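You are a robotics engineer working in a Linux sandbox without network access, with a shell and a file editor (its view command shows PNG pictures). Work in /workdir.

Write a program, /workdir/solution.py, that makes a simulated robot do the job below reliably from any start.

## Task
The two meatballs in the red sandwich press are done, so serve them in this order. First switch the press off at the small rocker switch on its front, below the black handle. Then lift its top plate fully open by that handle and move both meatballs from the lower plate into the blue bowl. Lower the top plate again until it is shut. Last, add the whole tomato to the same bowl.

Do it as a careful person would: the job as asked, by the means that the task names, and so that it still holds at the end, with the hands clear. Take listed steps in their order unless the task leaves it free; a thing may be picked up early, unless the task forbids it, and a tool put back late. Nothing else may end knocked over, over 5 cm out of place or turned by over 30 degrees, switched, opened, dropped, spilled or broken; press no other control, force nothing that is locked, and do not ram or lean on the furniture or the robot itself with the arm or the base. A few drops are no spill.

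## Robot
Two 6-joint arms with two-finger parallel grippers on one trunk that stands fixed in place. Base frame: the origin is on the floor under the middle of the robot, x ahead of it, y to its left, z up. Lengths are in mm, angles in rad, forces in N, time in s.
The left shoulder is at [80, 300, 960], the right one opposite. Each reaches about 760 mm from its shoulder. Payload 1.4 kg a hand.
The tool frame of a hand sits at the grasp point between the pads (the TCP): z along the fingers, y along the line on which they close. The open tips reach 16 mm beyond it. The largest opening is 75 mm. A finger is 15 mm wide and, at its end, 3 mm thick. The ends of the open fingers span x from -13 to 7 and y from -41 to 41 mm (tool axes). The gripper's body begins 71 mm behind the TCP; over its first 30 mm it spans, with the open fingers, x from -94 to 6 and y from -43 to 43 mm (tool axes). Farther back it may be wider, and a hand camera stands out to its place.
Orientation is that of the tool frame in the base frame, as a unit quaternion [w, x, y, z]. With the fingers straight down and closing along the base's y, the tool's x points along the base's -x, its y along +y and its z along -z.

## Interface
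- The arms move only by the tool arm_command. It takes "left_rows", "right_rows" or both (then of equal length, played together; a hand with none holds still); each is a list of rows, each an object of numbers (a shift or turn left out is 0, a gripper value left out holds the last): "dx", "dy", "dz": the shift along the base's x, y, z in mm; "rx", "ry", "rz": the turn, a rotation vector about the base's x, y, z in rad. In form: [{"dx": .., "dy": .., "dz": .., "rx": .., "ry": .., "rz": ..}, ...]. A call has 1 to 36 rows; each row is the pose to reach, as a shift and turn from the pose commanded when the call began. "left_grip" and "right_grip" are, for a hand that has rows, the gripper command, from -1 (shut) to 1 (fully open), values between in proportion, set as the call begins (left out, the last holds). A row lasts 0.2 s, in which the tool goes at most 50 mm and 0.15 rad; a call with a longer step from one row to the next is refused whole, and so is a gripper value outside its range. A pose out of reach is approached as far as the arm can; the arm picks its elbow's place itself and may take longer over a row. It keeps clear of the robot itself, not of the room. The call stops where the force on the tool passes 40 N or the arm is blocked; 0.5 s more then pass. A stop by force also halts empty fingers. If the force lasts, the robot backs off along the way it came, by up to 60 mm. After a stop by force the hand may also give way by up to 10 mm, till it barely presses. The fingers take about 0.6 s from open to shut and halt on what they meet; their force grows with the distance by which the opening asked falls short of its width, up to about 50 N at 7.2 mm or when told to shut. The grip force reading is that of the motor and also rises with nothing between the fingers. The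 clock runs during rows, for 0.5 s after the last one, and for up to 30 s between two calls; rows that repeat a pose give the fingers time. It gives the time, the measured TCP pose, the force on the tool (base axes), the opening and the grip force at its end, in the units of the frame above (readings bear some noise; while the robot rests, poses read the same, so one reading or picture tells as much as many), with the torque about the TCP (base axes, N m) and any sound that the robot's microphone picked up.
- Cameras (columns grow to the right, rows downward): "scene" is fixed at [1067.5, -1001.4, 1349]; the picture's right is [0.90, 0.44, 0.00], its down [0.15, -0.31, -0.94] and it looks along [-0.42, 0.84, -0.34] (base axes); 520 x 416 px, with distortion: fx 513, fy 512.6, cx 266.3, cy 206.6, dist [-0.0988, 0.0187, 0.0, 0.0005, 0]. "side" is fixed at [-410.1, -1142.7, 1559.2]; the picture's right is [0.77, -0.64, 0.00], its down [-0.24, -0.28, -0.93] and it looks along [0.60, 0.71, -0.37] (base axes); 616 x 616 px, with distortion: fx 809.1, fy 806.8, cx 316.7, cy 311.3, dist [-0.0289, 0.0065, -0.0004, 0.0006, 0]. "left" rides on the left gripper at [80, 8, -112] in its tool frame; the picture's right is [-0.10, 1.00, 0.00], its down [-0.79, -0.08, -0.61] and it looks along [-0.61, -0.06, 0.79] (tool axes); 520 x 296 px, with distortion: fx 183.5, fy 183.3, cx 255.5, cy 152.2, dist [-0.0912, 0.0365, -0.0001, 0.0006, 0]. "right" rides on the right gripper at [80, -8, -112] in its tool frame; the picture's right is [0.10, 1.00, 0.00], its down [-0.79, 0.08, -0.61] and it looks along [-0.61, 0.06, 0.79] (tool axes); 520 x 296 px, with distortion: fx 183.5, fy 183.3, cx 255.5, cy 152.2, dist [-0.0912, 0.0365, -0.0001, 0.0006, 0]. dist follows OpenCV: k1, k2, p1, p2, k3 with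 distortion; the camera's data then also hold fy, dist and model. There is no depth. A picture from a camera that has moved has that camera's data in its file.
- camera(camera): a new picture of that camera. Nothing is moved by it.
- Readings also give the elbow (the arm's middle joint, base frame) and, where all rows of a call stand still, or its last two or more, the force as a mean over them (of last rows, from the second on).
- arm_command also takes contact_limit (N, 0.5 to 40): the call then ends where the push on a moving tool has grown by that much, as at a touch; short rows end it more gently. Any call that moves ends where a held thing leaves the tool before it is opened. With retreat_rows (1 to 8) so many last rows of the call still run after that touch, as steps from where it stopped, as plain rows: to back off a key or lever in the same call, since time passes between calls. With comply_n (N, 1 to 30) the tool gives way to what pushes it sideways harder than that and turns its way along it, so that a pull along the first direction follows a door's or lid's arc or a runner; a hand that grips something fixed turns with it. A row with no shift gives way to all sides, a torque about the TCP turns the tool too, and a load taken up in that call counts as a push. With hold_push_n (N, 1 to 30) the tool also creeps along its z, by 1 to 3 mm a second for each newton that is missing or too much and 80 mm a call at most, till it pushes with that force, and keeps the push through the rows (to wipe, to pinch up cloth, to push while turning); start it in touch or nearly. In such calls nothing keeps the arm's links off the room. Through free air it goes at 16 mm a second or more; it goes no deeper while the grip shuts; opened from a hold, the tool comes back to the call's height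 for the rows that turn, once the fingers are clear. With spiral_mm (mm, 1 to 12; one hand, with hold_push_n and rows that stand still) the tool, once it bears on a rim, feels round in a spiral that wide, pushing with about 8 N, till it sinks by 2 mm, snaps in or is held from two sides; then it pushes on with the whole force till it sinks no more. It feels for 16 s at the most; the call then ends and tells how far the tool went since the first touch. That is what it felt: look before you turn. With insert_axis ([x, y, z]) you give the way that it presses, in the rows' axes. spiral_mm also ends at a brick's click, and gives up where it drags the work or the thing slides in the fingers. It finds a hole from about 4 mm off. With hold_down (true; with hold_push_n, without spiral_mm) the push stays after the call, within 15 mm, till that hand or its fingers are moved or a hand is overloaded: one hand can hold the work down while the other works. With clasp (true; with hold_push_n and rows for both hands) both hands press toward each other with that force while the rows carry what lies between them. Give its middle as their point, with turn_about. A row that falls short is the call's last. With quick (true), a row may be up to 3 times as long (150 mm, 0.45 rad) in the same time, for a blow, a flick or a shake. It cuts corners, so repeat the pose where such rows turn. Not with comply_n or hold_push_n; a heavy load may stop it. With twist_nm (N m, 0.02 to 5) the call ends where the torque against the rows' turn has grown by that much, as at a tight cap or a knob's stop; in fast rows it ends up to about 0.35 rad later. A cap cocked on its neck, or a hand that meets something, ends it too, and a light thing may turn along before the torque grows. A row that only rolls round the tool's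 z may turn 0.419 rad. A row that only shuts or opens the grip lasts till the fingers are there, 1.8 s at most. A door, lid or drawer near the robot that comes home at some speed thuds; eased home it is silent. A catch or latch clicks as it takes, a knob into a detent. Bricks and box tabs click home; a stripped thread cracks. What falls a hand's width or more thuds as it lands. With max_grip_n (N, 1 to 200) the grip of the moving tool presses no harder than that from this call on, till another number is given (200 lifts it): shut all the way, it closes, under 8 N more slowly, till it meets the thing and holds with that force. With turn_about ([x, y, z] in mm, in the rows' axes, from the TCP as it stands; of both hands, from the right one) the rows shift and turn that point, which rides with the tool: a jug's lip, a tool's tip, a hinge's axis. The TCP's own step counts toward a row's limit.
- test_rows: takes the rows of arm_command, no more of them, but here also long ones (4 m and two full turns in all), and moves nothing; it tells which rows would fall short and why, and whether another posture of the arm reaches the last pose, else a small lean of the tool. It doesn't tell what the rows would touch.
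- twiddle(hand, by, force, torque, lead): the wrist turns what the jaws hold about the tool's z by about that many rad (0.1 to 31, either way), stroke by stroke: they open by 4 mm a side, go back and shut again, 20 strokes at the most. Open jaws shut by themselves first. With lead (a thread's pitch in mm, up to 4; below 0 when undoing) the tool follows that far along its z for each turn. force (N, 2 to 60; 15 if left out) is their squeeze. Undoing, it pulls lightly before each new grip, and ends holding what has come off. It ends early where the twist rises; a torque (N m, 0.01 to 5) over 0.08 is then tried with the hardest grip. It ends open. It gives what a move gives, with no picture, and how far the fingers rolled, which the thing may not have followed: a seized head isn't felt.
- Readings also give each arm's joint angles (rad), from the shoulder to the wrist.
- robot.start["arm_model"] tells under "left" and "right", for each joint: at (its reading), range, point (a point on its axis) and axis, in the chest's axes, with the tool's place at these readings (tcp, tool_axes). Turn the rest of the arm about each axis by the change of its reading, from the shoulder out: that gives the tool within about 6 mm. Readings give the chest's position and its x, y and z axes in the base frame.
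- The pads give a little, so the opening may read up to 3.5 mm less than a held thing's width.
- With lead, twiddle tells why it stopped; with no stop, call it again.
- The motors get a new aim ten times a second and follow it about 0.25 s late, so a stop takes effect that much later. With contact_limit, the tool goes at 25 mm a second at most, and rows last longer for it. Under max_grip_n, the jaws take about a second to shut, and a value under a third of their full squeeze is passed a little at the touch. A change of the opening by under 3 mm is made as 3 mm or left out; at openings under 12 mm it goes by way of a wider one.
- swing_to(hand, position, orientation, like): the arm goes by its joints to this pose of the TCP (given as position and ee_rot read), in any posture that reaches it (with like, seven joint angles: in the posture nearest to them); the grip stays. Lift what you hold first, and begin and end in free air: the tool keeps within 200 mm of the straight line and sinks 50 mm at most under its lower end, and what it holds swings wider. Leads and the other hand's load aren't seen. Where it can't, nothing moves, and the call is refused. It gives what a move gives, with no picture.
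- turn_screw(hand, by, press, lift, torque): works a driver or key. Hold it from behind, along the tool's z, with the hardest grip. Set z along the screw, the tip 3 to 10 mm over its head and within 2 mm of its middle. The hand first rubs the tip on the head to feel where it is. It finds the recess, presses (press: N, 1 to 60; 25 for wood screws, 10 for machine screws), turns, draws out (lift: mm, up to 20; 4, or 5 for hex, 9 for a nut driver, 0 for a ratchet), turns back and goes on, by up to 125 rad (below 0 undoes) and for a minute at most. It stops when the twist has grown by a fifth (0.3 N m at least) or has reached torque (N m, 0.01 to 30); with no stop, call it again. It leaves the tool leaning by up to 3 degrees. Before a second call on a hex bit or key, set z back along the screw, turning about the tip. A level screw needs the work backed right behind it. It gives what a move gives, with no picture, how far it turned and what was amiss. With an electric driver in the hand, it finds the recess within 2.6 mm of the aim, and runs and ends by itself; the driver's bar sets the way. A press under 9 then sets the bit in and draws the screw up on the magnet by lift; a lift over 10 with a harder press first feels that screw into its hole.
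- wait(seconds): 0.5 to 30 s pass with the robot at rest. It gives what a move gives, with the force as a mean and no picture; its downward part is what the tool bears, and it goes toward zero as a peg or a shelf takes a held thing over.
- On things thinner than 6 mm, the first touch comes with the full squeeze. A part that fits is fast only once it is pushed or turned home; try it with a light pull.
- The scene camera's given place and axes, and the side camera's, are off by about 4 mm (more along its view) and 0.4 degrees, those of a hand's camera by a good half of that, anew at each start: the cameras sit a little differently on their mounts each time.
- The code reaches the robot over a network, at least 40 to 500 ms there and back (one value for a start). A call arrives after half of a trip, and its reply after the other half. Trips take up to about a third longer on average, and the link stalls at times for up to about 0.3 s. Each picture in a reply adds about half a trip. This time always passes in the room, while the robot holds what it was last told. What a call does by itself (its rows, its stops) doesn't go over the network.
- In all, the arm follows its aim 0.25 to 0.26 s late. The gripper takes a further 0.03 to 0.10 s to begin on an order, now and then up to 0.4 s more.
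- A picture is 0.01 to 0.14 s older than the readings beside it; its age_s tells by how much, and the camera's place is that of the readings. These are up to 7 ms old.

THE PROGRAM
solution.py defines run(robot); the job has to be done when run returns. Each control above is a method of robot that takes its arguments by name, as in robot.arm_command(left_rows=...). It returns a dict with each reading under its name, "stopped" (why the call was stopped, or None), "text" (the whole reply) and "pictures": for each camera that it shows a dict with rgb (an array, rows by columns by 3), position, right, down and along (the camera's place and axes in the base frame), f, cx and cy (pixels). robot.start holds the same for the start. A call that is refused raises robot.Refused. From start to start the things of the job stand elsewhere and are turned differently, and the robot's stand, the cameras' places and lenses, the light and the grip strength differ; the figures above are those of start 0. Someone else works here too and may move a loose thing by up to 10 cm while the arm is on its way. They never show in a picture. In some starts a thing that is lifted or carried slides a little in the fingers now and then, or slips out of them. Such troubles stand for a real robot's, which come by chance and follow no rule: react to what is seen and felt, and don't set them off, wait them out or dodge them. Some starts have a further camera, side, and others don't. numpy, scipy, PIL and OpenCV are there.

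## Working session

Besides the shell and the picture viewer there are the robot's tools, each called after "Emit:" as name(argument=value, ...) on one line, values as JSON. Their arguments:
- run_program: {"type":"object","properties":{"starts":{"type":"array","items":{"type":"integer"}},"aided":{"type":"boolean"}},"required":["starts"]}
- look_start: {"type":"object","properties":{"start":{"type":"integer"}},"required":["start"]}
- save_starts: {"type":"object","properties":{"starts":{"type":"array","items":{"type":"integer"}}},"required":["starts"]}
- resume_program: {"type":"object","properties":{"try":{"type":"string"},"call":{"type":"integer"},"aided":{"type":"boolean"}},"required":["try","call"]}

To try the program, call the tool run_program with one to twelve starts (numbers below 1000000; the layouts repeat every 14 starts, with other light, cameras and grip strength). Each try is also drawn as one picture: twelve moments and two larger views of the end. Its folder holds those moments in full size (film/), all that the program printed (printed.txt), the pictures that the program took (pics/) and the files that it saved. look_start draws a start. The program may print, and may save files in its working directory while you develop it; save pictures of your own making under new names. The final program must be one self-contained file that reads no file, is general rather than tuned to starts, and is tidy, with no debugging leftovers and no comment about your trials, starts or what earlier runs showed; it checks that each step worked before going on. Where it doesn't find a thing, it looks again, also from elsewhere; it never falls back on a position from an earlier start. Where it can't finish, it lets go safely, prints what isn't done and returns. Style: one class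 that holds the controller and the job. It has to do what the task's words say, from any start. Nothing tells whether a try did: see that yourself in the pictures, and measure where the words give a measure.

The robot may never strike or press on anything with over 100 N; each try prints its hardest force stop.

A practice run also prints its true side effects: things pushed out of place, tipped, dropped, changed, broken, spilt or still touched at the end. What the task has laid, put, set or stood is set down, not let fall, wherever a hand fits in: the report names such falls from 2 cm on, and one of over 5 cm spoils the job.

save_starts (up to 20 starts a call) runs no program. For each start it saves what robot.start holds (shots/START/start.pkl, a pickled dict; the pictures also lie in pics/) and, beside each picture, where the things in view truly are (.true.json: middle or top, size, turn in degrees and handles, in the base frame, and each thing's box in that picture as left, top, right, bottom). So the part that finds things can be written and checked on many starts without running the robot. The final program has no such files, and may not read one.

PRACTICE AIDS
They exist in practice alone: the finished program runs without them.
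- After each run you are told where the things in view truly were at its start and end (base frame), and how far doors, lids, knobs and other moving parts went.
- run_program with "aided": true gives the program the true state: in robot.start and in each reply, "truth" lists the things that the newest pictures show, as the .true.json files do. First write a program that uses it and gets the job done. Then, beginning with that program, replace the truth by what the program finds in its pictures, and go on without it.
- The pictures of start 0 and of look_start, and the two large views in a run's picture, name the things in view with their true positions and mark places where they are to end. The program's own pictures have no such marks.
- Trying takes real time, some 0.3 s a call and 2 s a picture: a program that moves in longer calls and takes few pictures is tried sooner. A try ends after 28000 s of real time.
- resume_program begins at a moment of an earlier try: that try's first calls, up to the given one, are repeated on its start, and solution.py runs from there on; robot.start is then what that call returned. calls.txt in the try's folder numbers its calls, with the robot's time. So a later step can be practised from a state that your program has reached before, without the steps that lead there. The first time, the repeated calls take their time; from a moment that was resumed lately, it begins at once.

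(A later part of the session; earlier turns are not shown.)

View /workdir/v/m1.png

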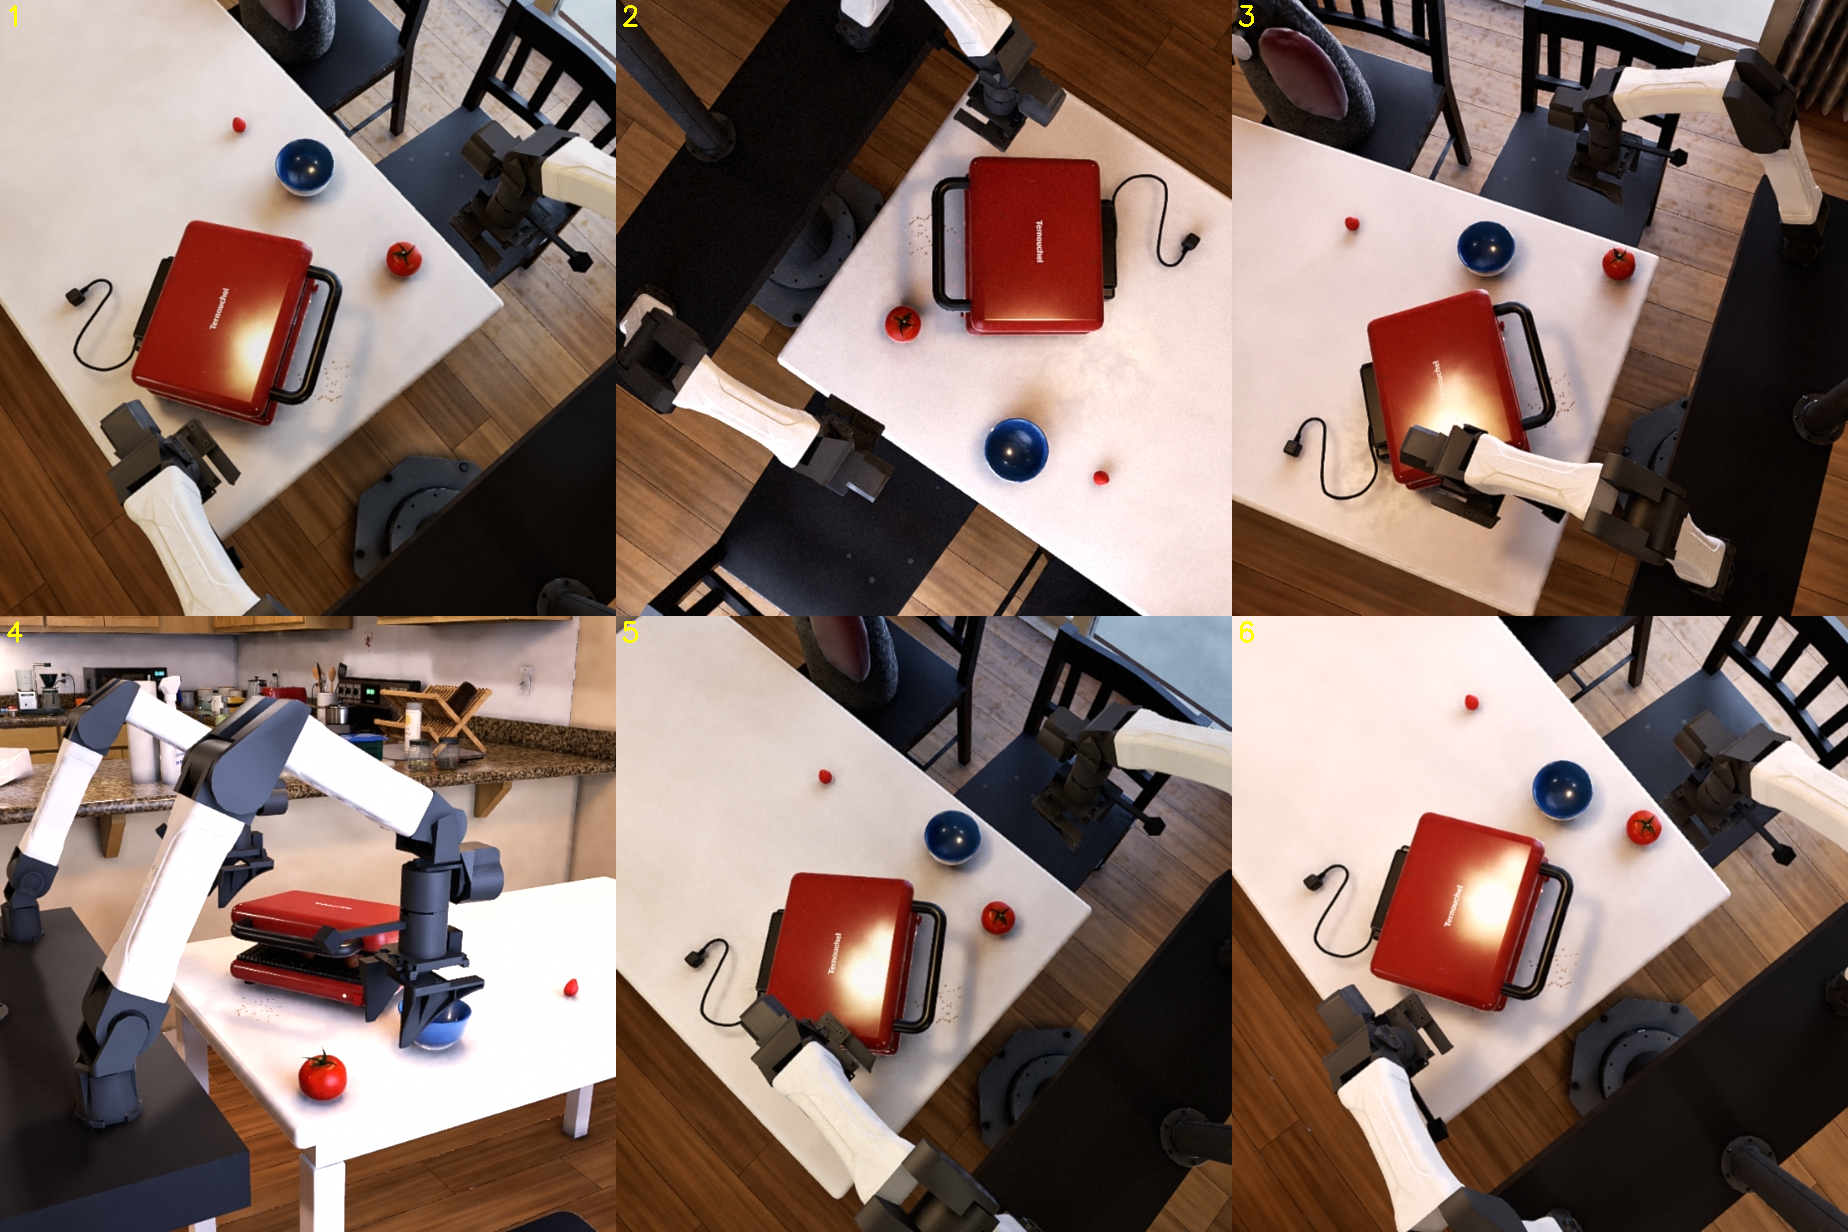

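View /workdir/v/m2.png

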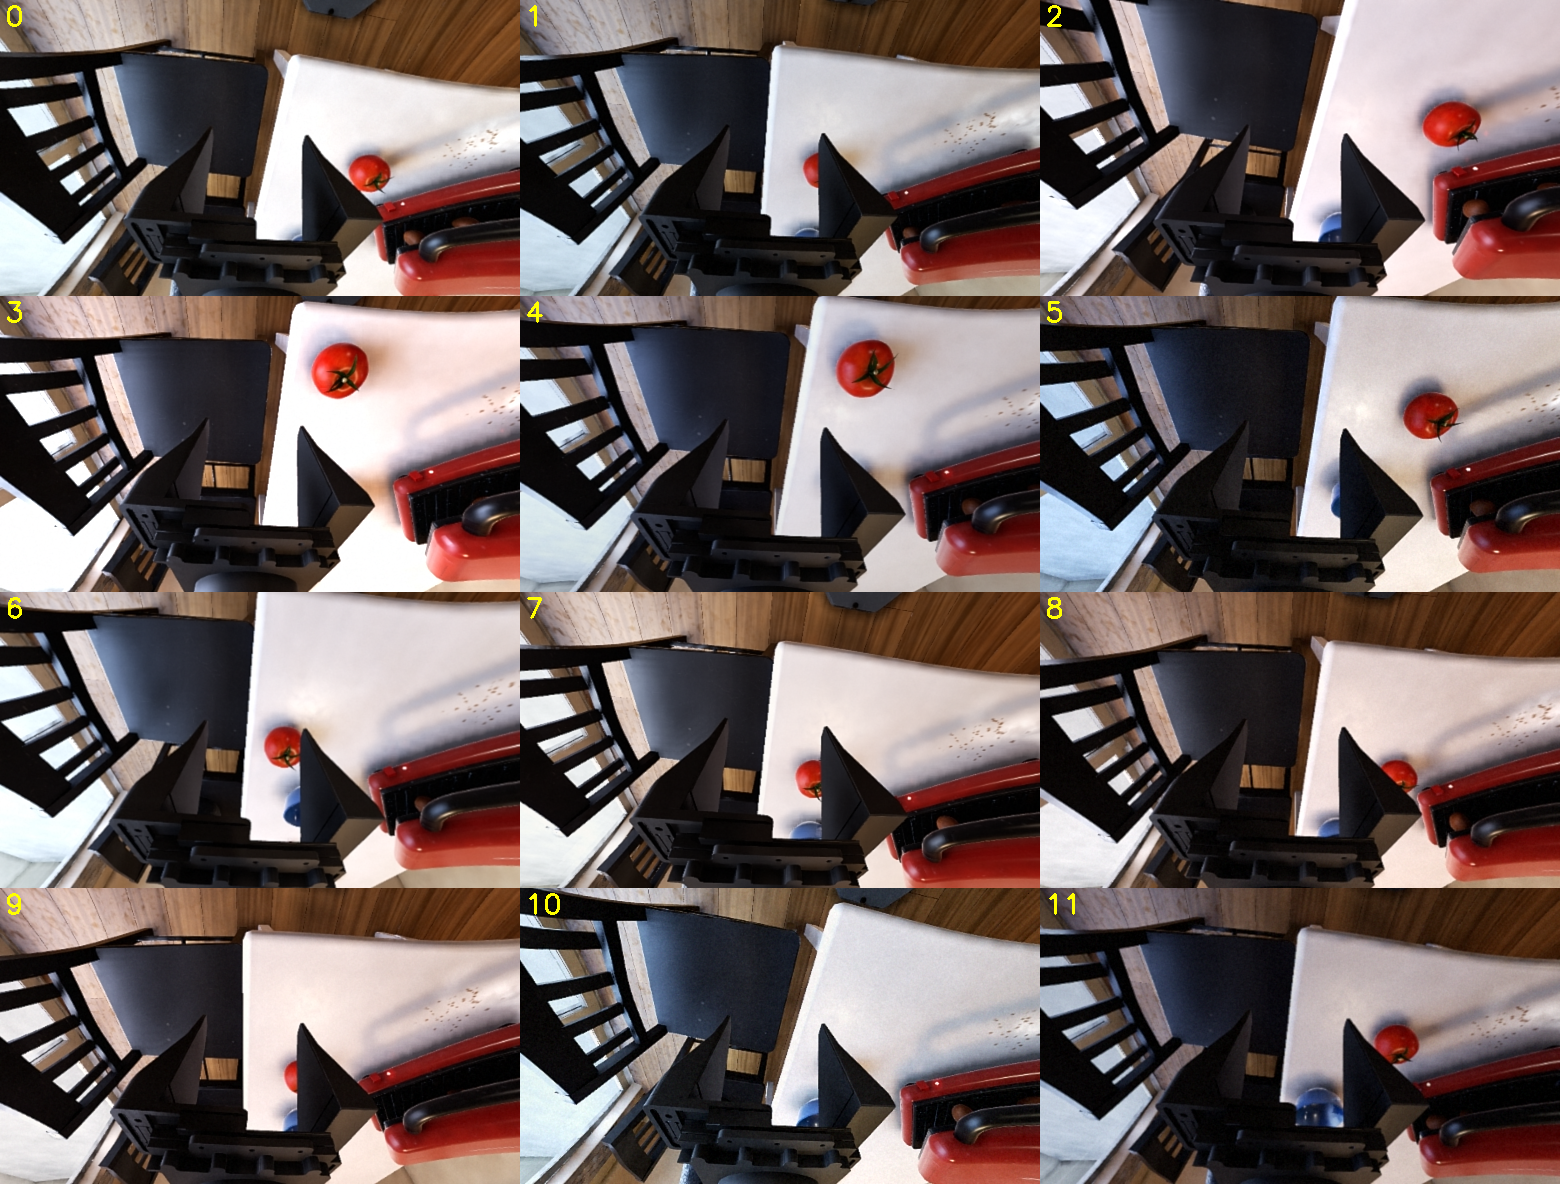

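```bash
cd /workdir; cat > solution.py <<'E'
import numpy as np, pickle, os, time, sys
from scipy.spatial.transform import Rotation as Rot
LOG=[]
def rot(q): return Rot.from_quat([q[1],q[2],q[3],q[0]]).as_matrix()
def aim(yaw,elev,roll=0):
    y,e=np.radians([yaw,elev])
    z=np.array([np.cos(y)*np.cos(e),np.sin(y)*np.cos(e),-np.sin(e)])
    yy=np.array([-np.sin(y),np.cos(y),0])
    R=np.column_stack([np.cross(yy,z),yy,z])
    return R@Rot.from_euler('z',roll,degrees=True).as_matrix()
class J:
    def __init__(s,r): s.r=r; s.last=r.start; LOG.append(('start',{},r.start))
    def call(s,name,**k):
        t=time.time()
        o=getattr(s.r,name)(**k); LOG.append((name,k,o))
        if 'left_position' in o: s.last=o
        print(len(LOG)-1,name,round(time.time()-t,2),o.get('clock'),o.get('stopped'),list(o.get('pictures',{})))
        return o
    def move(s,h,p,R,**k):
        p0=np.array(s.last[h+'_position']);R0=rot(s.last[h+'_ee_rot'])
        d=np.array(p)-p0; w=Rot.from_matrix(R@R0.T).as_rotvec()
        n=int(max(1,np.ceil(np.linalg.norm(d)/30),np.ceil(np.linalg.norm(w)/0.11)))
        rows=[dict(zip(('dx','dy','dz','rx','ry','rz'),map(float,np.r_[d,w]*(i+1)/n))) for i in range(n)]
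        o=s.call('arm_command',**{h+'_rows':rows},**k)
        print('   err',np.round(np.array(o[h+'_position'])-p,1),np.round(np.degrees(Rot.from_matrix(rot(o[h+'_ee_rot'])@R.T).as_rotvec()),1),o[h+'_contact_force'],o[h+'_joint angles'])
        return o
def run(robot):
    print(os.getcwd(),os.path.exists('/workdir/tools'),sys.version,[a for a in dir(robot) if a[0]!='_'])
    j=J(robot)
    try:
        T={t['name']:t for t in robot.start['truth']} if isinstance(robot.start['truth'],list) else {t['name']:t for t in robot.start['truth']['things']}
        c=np.array(T['sandwich press']['centre']);c[2]=740
        a=np.radians(T['sandwich press']['yaw']);U=np.array([np.cos(a),np.sin(a),0]);V=np.array([-np.sin(a),np.cos(a),0]);Z=np.array([0,0,1.])
        P=lambda u,v,z:c+u*U+v*V+z*Z
        o=j.move('right',P(130,-300,170),aim(35,70)); print(o['text']); print(o.keys())
        o=j.call('camera',camera='right'); print(o['text']); print(o.keys())
        for p,R in [(P(130,-260,150),aim(35,60)),(P(110,-230,130),aim(35,45)),(P(110,-200,130),aim(35,80)),(P(60,-230,130),aim(35,75)),(P(60,-230,130),aim(35,40,90)),(P(60,-230,130),aim(35,40,0)),(P(60,-230,130),aim(35,40,-90)),(P(150,-100,230),aim(35,60)),(P(250,0,160),aim(45,50))]:
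            j.move('right',p,R); j.move('right',p,R)
            j.call('camera',camera='right')
        o=j.call('test_rows',right_rows=[dict(dx=300)]);print(o)
        j.move('right',np.array([400,-300,950]),aim(0,80),right_grip=-1)
        j.call('camera',camera='right');j.call('camera',camera='scene')
        j.move('left',np.array([350,300,1000]),aim(0,80))
        for p,R in [(P(-100,-260,200),aim(0,70)),(P(-60,-240,130),aim(20,30,0)),(P(-60,-240,130),aim(30,20,90)),(P(-60,-240,130),aim(30,20,0)),(P(-60,-240,130),aim(30,20,-90))]:
            j.move('left',p,R); j.move('left',p,R)
            j.call('camera',camera='left');j.call('camera',camera='scene')
    finally:
        pickle.dump(LOG,open('log.pkl','wb'))
E
```

```text
(no output)
```

Emit:
run_program(starts=[1], aided=true)

```text
start 1: the program ran to its end; ended at 56 s after 54 calls; force stops 0; side effects: none; picture: runs/002_start1/film.png
truly, at the start (base frame, mm): sandwich press switch middle [580.0, -48.0, 767.0], turned to 7.0 degrees (shut -7.0, open 7.0); sandwich press plate middle [614.0, 110.0, 854.0], turned to 8.6 degrees (shut 0.0, open 100.0); meatball middle [645.0, 6.0, 815.0], turned 73.0 degrees; blue rice bowl middle [779.0, -182.0, 768.0], turned -90.0 degrees; meatball middle [546.0, 136.0, 815.0], turned -87.0 degrees; tomato middle [526.0, -210.0, 766.0], turned -122.0 degrees; sandwich press middle [629.0, 121.0, 774.0], turned -55.0 degrees; sandwich press cord middle [757.0, 281.0, 775.0]
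truly, at the end (base frame, mm): sandwich press switch middle [580.0, -48.0, 767.0], turned to 7.0 degrees (shut -7.0, open 7.0); sandwich press plate middle [614.0, 110.0, 854.0], turned to 8.6 degrees (shut 0.0, open 100.0); meatball middle [645.0, 6.0, 815.0], turned 73.0 degrees; blue rice bowl middle [779.0, -182.0, 768.0], turned -90.0 degrees; meatball middle [546.0, 136.0, 815.0], turned -87.0 degrees; tomato middle [526.0, -210.0, 766.0], turned -122.0 degrees; sandwich press middle [629.0, 121.0, 774.0], turned -55.0 degrees; sandwich press cord middle [757.0, 281.0, 775.0]
truly, parts that move: sandwich press switch turns from -7 (shut) to 7 (open) degrees: 7 at the start, 7 to 7 on the way, 7 at the end; sandwich press plate turns from 0 (shut) to 100 (open) degrees: 8.6 at the start, 8.5 to 8.6 on the way, 8.6 at the end
], 'size': [300.0, 263.0, 67.0], 'yaw': -55.0, 'tilt': 0, 'foot_top_z': [740.0, 807.0]}, {'name': 'sandwich press cord', 'centre': [757.0, 281.0, 775.0], 'corners': [[853.0, 257.0, 755.0], [749.0, 349.0, 791.0], [688.0, 315.0, 775.0], [739.0, 197.0, 754.0]], 'top_z': 792.0}, {'name': 'strawberry', 'centre': [950.0, -150.0, 757.0], 'size': [30.0, 30.0, 34.0], 'yaw': -90.0, 'tilt': 0, 'foot_top_z': [740.0, 774.0]}], 'pictures': {}}
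31 arm_command 3.86 34.4 None []
   err [ 2.  -2.8 -7.1] [0.4 0.6 0.2] [1.1, 0.4, -0.2] [-0.01, 0.29, 0.0, 1.625, 1.063, 1.56, -0.012]
32 camera 0.79 None None ['right']
33 camera 1.06 None None ['scene']
34 arm_command 1.79 36.3 None []
   err [-0.9 -1.  -4.2] [-0.1  0.9 -0.4] [4.7, -0.5, 0.7] [0.002, 0.086, 0.0, 1.658, 1.239, 1.569, -0.003]
35 arm_command 2.49 38.7 None []
   err [-0.6  2.2  5.3] [ 0.2 -0.5  0.3] [-0.5, 0.3, -0.1] [0.716, 0.314, 0.0, 1.588, 0.967, 1.806, 0.688]
36 arm_command 0.85 39.5 None []
   err [ 3.  -0.4  2.7] [-0.3 -0.8  0.3] [-4.4, 4.7, -2.6] [0.714, 0.323, 0.0, 1.588, 0.948, 1.803, 0.686]
37 camera 0.83 None None ['left']
38 camera 0.87 None None ['scene']
39 arm_command 3.5 42.0 None []
   err [-1.5 -1.7 -1.4] [-0.3  0.4 -0.3] [-0.3, 6.9, 0.1] [0.948, 0.466, 0.0, 1.923, 0.314, 2.546, 1.059]
40 arm_command 0.82 42.9 None []
   err [-1.6  0.  -2. ] [-0.   0.5 -0. ] [1.1, 0.6, 0.0] [0.946, 0.468, 0.0, 1.923, 0.318, 2.55, 1.061]
41 camera 0.62 None None ['left']
42 camera 0.78 None None ['scene']
43 arm_command 4.18 46.6 None []
   err [2.2 1.9 0.6] [-0.6 -0.3 -0.1] [0.3, 1.5, -0.1] [1.035, 0.873, 0.0, 1.47, 0.752, 2.789, -0.04]
44 arm_command 1.0 47.4 None []
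   err [-1.1 -0.6  0.4] [ 0.4  0.5 -0.2] [0.1, 5.0, 0.9] [1.044, 0.89, 0.0, 1.44, 0.805, 2.789, -0.019]
45 camera 0.56 None None ['left']
46 camera 0.85 None None ['scene']
47 arm_command 3.63 51.5 None []
   err [-1.5 -2.2 -6.6] [0.9 0.5 0.1] [0.3, -6.1, -1.8] [1.009, 0.667, 0.0, 1.695, 0.698, 2.793, 1.466]
48 arm_command 0.91 52.3 None []
   err [0.7 0.9 1.2] [-0.  -0.1  0.4] [1.4, -7.4, -1.7] [1.0, 0.635, 0.0, 1.714, 0.677, 2.793, 1.452]
49 camera 0.66 None None ['left']
50 camera 0.82 None None ['scene']
51 arm_command 2.08 54.8 None []
   err [2.7 2.1 1.6] [ 44.4  25.3 -18.7] [0.6, -3.5, -1.6] [0.998, 0.56, 0.0, 1.88, 0.559, 2.793, 2.044]
52 arm_command 0.77 55.6 None []
   err [3.7 3.1 1.1] [ 42.8  24.4 -18.3] [0.2, -4.9, -0.1] [0.995, 0.552, 0.0, 1.901, 0.525, 2.789, 2.054]
53 camera 0.64 None None ['left']
54 camera 0.71 None None ['scene']
```

```bash
cd /workdir; ls runs/002_start1 runs/002_start1/*/ | head -70; cut -c1-700 runs/002_start1/printed.txt | head -90; head -5 runs/002_start1/calls.txt
```

```text
runs/002_start1:
calls.txt
film
film.png
log.pkl
pics
printed.txt
solution.py

runs/002_start1/film/:
00_0s.png
01_5s.png
02_11s.png
03_20s.png
04_25s.png
05_30s.png
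06_40s.png
07_43s.png
08_48s.png
09_53s.png
10_56s.png
11_56s.png

runs/002_start1/pics/:
000_left.json
000_left.png
000_right.json
000_right.png
000_scene.json
000_scene.png
000_side.json
000_side.png
002_right.json
002_right.png
005_right.json
005_right.png
009_right.json
009_right.png
012_right.json
012_right.png
016_right.json
016_right.png
019_right.json
019_right.png
023_right.json
023_right.png
027_right.json
027_right.png
030_right.json
030_right.png
034_right.json
034_right.png
037_right.json
037_right.png
038_scene.json
038_scene.png
042_left.json
042_left.png
043_scene.json
043_scene.png
046_left.json
046_left.png
047_scene.json
047_scene.png
050_left.json
050_left.png
051_scene.json
051_scene.png
054_left.json
054_left.png
/workdir/runs/002_start1 True 3.13.15 (main, Aug  5 2026, 12:25:43) [GCC 15.3.0] ['Refused', 'start']
1 arm_command 2.7 2.0 None []
   err [-0.6 -3.3  1.1] [-0.4 -0.1 -0.7] [2.2, 0.4, 0.7] [0.33, 0.443, 0.0, 1.552, 0.808, 1.485, -0.257]
clock: 2.0
left_position: [396.6, 300.6, 884.7]
left_ee_rot: [-0.001, 0.0, 1.0, -0.004]
left_contact_force: [0.5, -0.3, -0.4]
left_ft_torque: [-0.01, 0.01, -0.02]
left_grip_width: 75.1
left_finger_force: 0.1
left_joint angles: [-0.005, 0.468, 0.0, 1.627, 1.049, 1.564, -0.005]
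left_elbow: [198.9, 301.0, 1196.0]
right_position: [457.2, -160.9, 911.1]
right_ee_rot: [0.166, -0.291, 0.941, 0.048]
right_contact_force: [2.2, 0.4, 0.7]
right_ft_torque: [-0.01, 0.07, -0.05]
right_grip_width: 75.1
right_finger_force: 0.1
right_joint angles: [0.33, 0.443, 0.0, 1.552, 0.808, 1.485, -0.257]
right_elbow: [186.1, -257.1, 1198.0]
right joints allow a turn about the tool's z of: [2.443, -1.745]
chest position: [0.0, 0.1, 960.1]
chest axes: [[1.0, 0.0, 0.0], [0.0, 1.0, 0.0], [0.0, 0.0, 1.0]]
dict_keys(['stopped', 'text', 'clock', 'left_position', 'left_ee_rot', 'left_contact_force', 'left_ft_torque', 'left_grip_width', 'left_finger_force', 'left_joint angles', 'left_elbow', 'right_position', 'right_ee_rot', 'right_contact_force', 'right_ft_torque', 'right_grip_width', 'right_finger_force', 'right_joint angles', 'right_elbow', "right joints allow a turn about the tool's z of", 'chest position', 'chest axes', 'truth', 'pictures'])
2 camera 0.98 None None ['right']
taken
dict_keys(['stopped', 'text', 'taken', 'truth', 'pictures'])
3 arm_command 1.57 3.2 None []
   err [ 2.5 -0.2  5.1] [-0.3 -0.8  0.4] [-1.6, -2.1, 1.9] [0.342, 0.471, 0.0, 1.623, 0.531, 1.442, -0.244]
4 arm_command 1.25 4.0 None []
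   err [-0.3  1.1 -1.1] [ 0.3 -0.1  0.3] [-4.1, -1.0, 0.0] [0.34, 0.473, 0.0, 1.642, 0.515, 1.429, -0.237]
5 camera 0.72 None None ['right']
6 arm_command 1.96 5.4 None []
   err [-0.9 -1.4 -9.5] [-0.3  1.3 -0.2] [1.9, 0.6, 0.8] [0.379, 0.463, 0.0, 1.894, 0.037, 1.408, -0.162]
7 arm_command 1.78 6.2 None []
   err [-0.4  0.1  0. ] [ 0.2 -0.1 -0.1] [4.6, 1.8, -0.8] [0.38, 0.438, 0.0, 1.902, 0.028, 1.407, -0.162]
8 camera 0.86 None None ['right']
9 arm_command 4.0 8.2 None []
   err [ 1.1  3.2 12.7] [ 2.2 -2.5  0.4] [-7.5, -3.7, -0.5] [0.436, 1.164, 0.0, 0.398, 1.354, 1.524, -0.175]
10 arm_command 2.01 9.0 None []
   err [-5.4 -0.9 -1.5] [0.5 0.2 0.3] [-6.4, -2.9, -1.1] [0.438, 1.192, 0.0, 0.4, 1.375, 1.532, -0.175]
11 camera 1.09 None None ['right']
12 arm_command 1.99 10.2 None []
   err [-0.  -0.1 -5.8] [-0.7  1.  -0.1] [9.2, 5.0, 1.6] [0.524, 0.831, 0.0, 1.098, 0.976, 1.55, -0.082]
13 arm_command 0.96 11.0 None []
   err [ 3.   3.  -0.3] [ 0.1 -0.5  0.1] [8.3, 4.9, 0.9] [0.527, 0.808, 0.0, 1.119, 0.942, 1.552, -0.084]
14 camera 1.39 None None ['right']
15 arm_command 6.29 15.0 None []
   err [-0.8 -2.   0.7] [-0.4  0.8 -0.4] [4.6, 1.8, -1.2] [0.37, 0.4, 0.0, 2.173, -0.274, 1.395, 1.417]
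16 arm_command 1.25 15.8 None []
   err [-1.2 -0.5  0.4] [-0.3  0.1 -0.2] [2.8, 0.2, 1.2] [0.374, 0.401, 0.0, 2.183, -0.3, 1.395, 1.417]
17 camera 0.87 None None ['right']
18 arm_command 5.7 19.6 None []
   err [-1.7 -0.6 -3.8] [0.5 1.  0.7] [0.5, -0.6, -2.1] [0.494, 0.391, 0.0, 2.049, -0.157, 1.461, -0.072]
19 arm_command 1.63 20.4 None []
   err [-1.4  0.2 -1.8] [-0.3  0.3  0.1] [0.2, -0.6, -2.6] [0.504, 0.386, 0.0, 2.046, -0.152, 1.489, -0.072]
20 camera 0.76 None None ['right']
21 arm_command 6.65 24.2 None []
   err [4.4 0.6 5.7] [0.3 0.9 0.7] [2.5, 2.9, 1.6] [0.604, 0.37, 0.0, 2.203, -0.295, 1.548, -1.573]
22 arm_command 1.14 25.0 None []
   err [0.7 0.7 4.4] [ 0.1 -0.8  0.3] [4.7, 2.2, -0.6] [0.618, 0.37, 0.0, 2.232, -0.344, 1.574, -1.574]
23 camera 1.34 None None ['right']
24 arm_command 3.51 28.4 None []
   err [-32.5   1.6 -10.8] [ -7.8 -10.8  13.6] [-7.7, -3.1, -0.6] [0.443, 1.072, 0.0, 0.361, 1.096, 1.536, -0.456]
25 arm_command 0.96 29.5 None []
   err [-34.3   0.4 -16.5] [-7.9 -9.7 13.5] [-3.9, -1.3, 0.9] [0.442, 1.114, 0.0, 0.295, 1.143, 1.531, -0.45]
26 camera 0.84 None None ['right']
27 arm_command 1.59 30.5 None []
   err [-172.5   24.1   55.1] [-14.2  -3.5   2.3] [-0.3, 0.4, 1.1] [0.44, 1.126, 0.0, 0.264, 1.157, 1.531, -0.45]
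28 arm_command 2.05 31.3 None []
   err [-170.5   24.1   53.5] [-13.9  -3.8   2.2] [0.5, 0.9, -0.3] [0.436, 1.114, 0.0, 0.297, 1.131, 1.525, -0.45]
29 camera 0.77 None None ['right']
30 test_rows 0.33 None None []
{'stopped': None, 'text': "right hand would fall short: row 1 (row 1: the arm can't take that pose from this posture; short by 300.0 mm and 0.0 rad; no clear posture reaches the last pose from here)", 'right hand would fall short': "row 1 (row 1: the arm can't take that pose from this posture; short by 300.0 mm and 0.0 rad; no clear posture reaches the last pose from here)", 'truth': [{'name': 'sandwich press switch', 'centre': [580.0, -48.0, 767.0], 'handles': [[580.0, -48.0, 760.0]], 'moves': 'turns', 'axis': [0.57, -0.82, 0.0], 'pivot': [582.0, -47.0, 768.0], 'now': 7.0, 'shut_open': [-7.0, 7.0]}, {'name': 'sandwich press plate', 'centre': [614.0, 110.0, 854.0], 'handles': [[484.0, 19.0, 
31 arm_command 3.86 34.4 None []
   err [ 2.  -2.8 -7.1] [0.4 0.6 0.2] [1.1, 0.4, -0.2] [-0.01, 0.29, 0.0, 1.625, 1.063, 1.56, -0.012]
32 camera 0.79 None None ['right']
33 camera 1.06 None None ['scene']
34 arm_command 1.79 36.3 None []
   err [-0.9 -1.  -4.2] [-0.1  0.9 -0.4] [4.7, -0.5, 0.7] [0.002, 0.086, 0.0, 1.658, 1.239, 1.569, -0.003]
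35 arm_command 2.49 38.7 None []
   err [-0.6  2.2  5.3] [ 0.2 -0.5  0.3] [-0.5, 0.3, -0.1] [0.716, 0.314, 0.0, 1.588, 0.967, 1.806, 0.688]
36 arm_command 0.85 39.5 None []
   err [ 3.  -0.4  2.7] [-0.3 -0.8  0.3] [-4.4, 4.7, -2.6] [0.714, 0.323, 0.0, 1.588, 0.948, 1.803, 0.686]
37 camera 0.83 None None ['left']
38 camera 0.87 None None ['scene']
39 arm_command 3.5 42.0 None []
   err [-1.5 -1.7 -1.4] [-0.3  0.4 -0.3] [-0.3, 6.9, 0.1] [0.948, 0.466, 0.0, 1.923, 0.314, 2.546, 1.059]
40 arm_command 0.82 42.9 None []
   err [-1.6  0.  -2. ] [-0.   0.5 -0. ] [1.1, 0.6, 0.0] [0.946, 0.468, 0.0, 1.923, 0.318, 2.55, 1.061]
1 2.0 s arm_command
2 2.2 s camera
3 3.2 s arm_command
4 4.0 s arm_command
5 4.1 s camera
```

View /workdir/runs/002_start1/film.png

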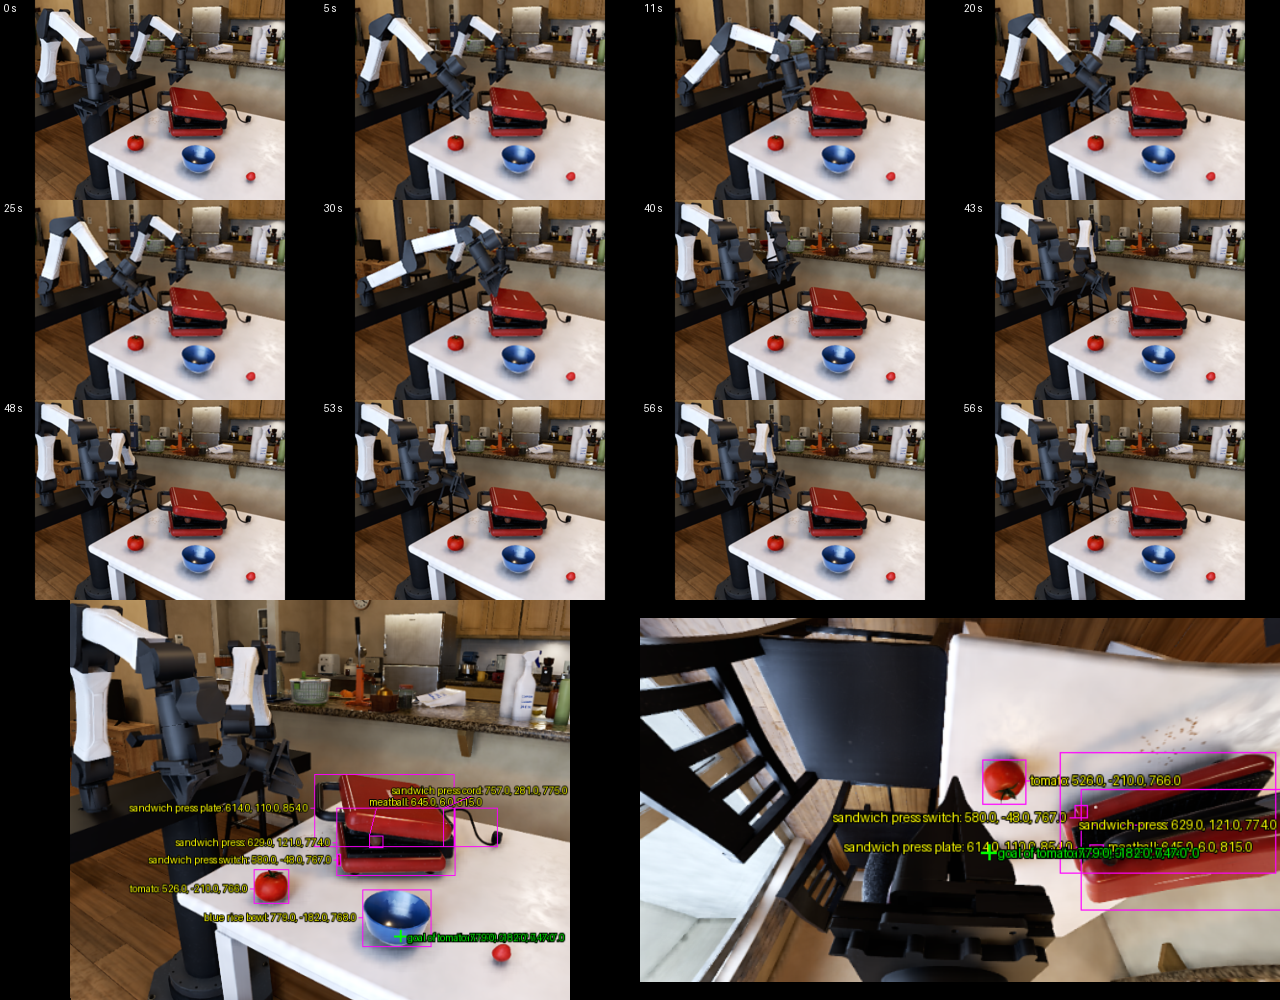

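```bash
cd /workdir; cat > tools/sheet.py <<'E'
import sys,numpy as np,cv2,os
# usage: sheet.py out cols scale rot files...
out=sys.argv[1]; cols=int(sys.argv[2]); sc=float(sys.argv[3]); rot=int(sys.argv[4])
ims=[]
for f in sys.argv[5:]:
    im=cv2.imread(f)
    if rot and im.shape[0]==296: im=im[::-1,::-1]
    im=cv2.resize(im,None,fx=sc,fy=sc,interpolation=cv2.INTER_CUBIC if sc>1 else cv2.INTER_AREA)
    cv2.putText(im,os.path.basename(f)[:-4],(5,18),0,0.6,(0,255,255),2)
    ims.append(im)
h=max(i.shape[0] for i in ims);w=max(i.shape[1] for i in ims)
rows=(len(ims)+cols-1)//cols
M=np.zeros((rows*h,cols*w,3),np.uint8)
for k,i in enumerate(ims):
    M[k//cols*h:k//cols*h+i.shape[0],k%cols*w:k%cols*w+i.shape[1]]=i
cv2.imwrite(out,M)
E
cd runs/002_start1/pics; python3 /workdir/tools/sheet.py /workdir/v/m1.png 2 1.6 1 005_right.png 009_right.png 012_right.png 016_right.png 019_right.png 023_right.png 027_right.png 030_right.png;  python3 /workdir/tools/sheet.py /workdir/v/m2.png 2 1.6 1 042_left.png 046_left.png 050_left.png 054_left.png; ls
```

```text
000_left.json
000_left.png
000_right.json
000_right.png
000_scene.json
000_scene.png
000_side.json
000_side.png
002_right.json
002_right.png
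005_right.json
005_right.png
009_right.json
009_right.png
012_right.json
012_right.png
016_right.json
016_right.png
019_right.json
019_right.png
023_right.json
023_right.png
027_right.json
027_right.png
030_right.json
030_right.png
034_right.json
034_right.png
037_right.json
037_right.png
038_scene.json
038_scene.png
042_left.json
042_left.png
043_scene.json
043_scene.png
046_left.json
046_left.png
047_scene.json
047_scene.png
050_left.json
050_left.png
051_scene.json
051_scene.png
054_left.json
054_left.png
055_scene.json
055_scene.png
058_left.json
058_left.png
059_scene.json
059_scene.png
```

View /workdir/v/m1.png

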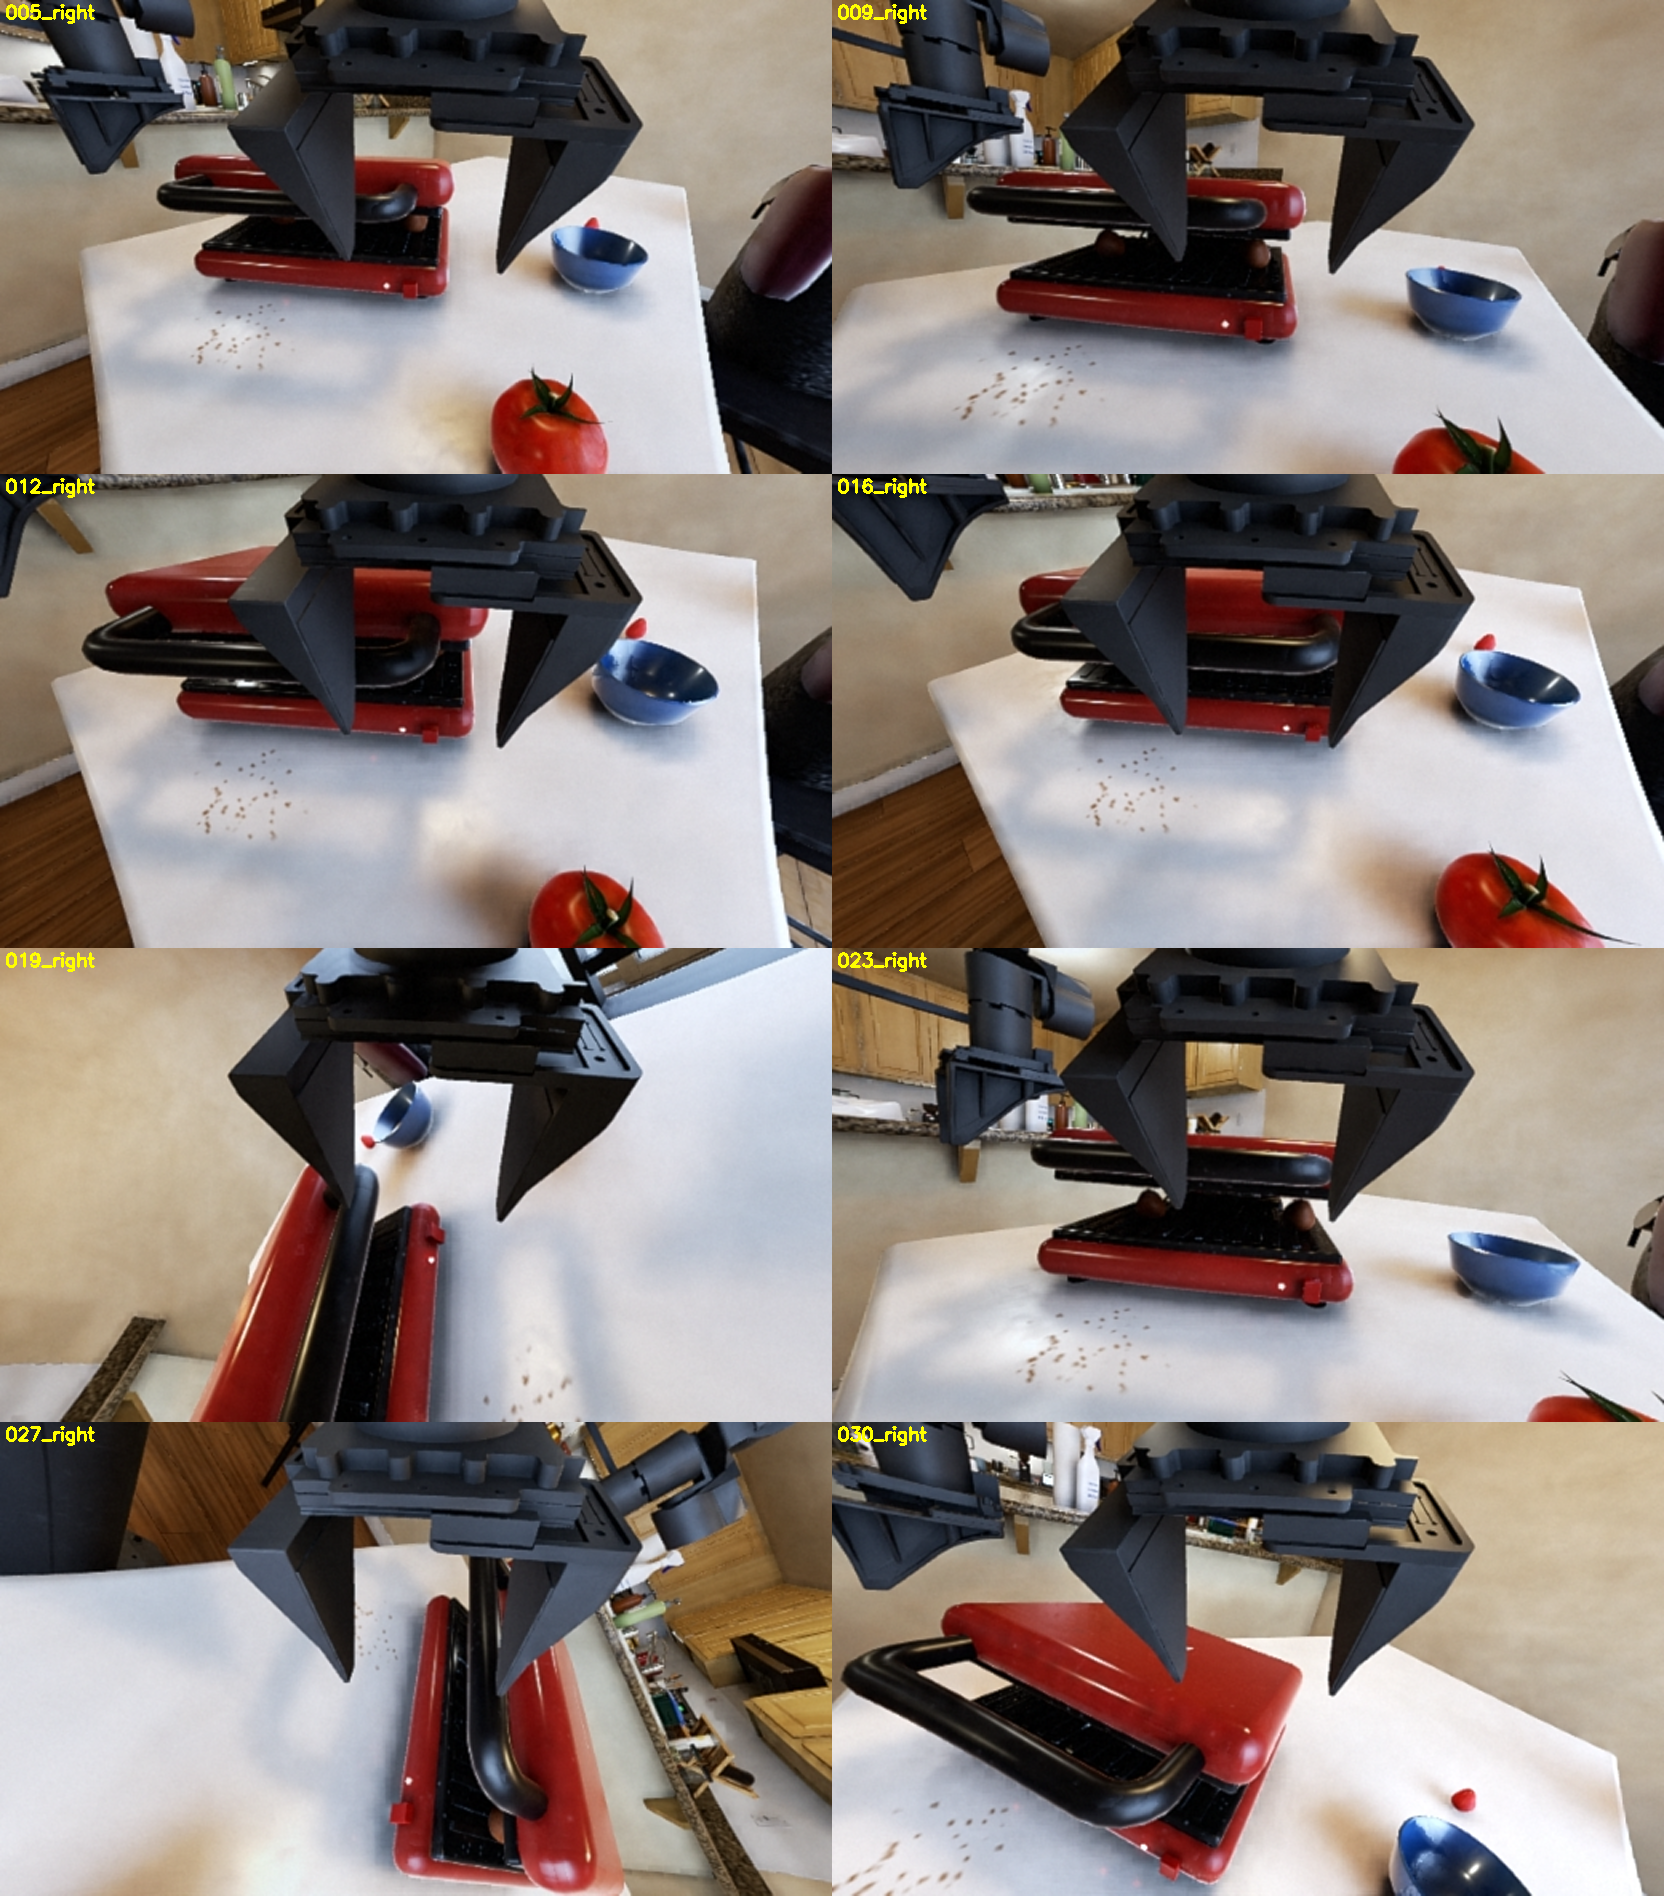

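View /workdir/v/m2.png

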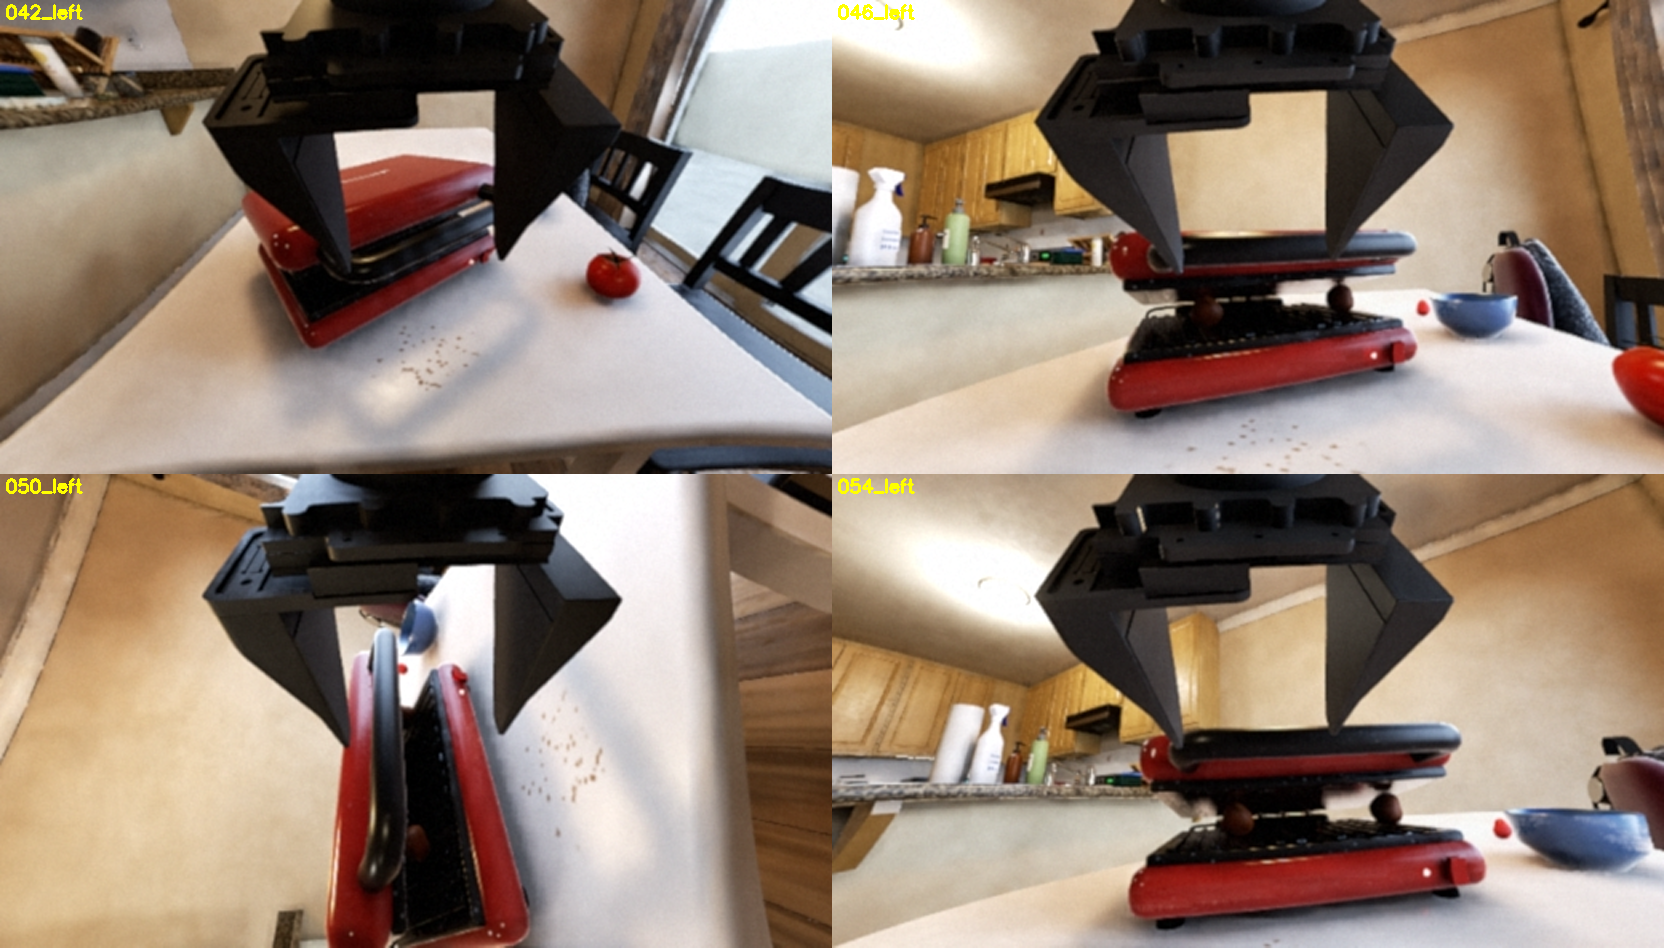

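```bash
cd /workdir; python3 - <<'E'
import pickle,cv2,numpy as np
ims=[]
for s,c,box in [(2,'side',(300,140,520,350)),(15,'scene',(240,170,440,320)),(4,'side',(215,270,425,410)),(10,'scene',(220,170,420,310)),(3,'scene',(230,170,410,350)),(11,'scene',(220,190,430,320))]:
    d=pickle.load(open(f'shots/{s}/start.pkl','rb'))
    im=d['pictures'][c]['rgb'][box[1]:box[3],box[0]:box[2],::-1]
    im=(255*(im/255.)**0.6).astype(np.uint8)
    im=cv2.resize(im,None,fx=3,fy=3,interpolation=cv2.INTER_CUBIC)
    cv2.imwrite(f'v/c{len(ims)}.png',im); ims.append(im)
E
python3 tools/sheet.py v/m1.png 3 0.9 0 v/c[0-5].png
```

```text
(no output)
```

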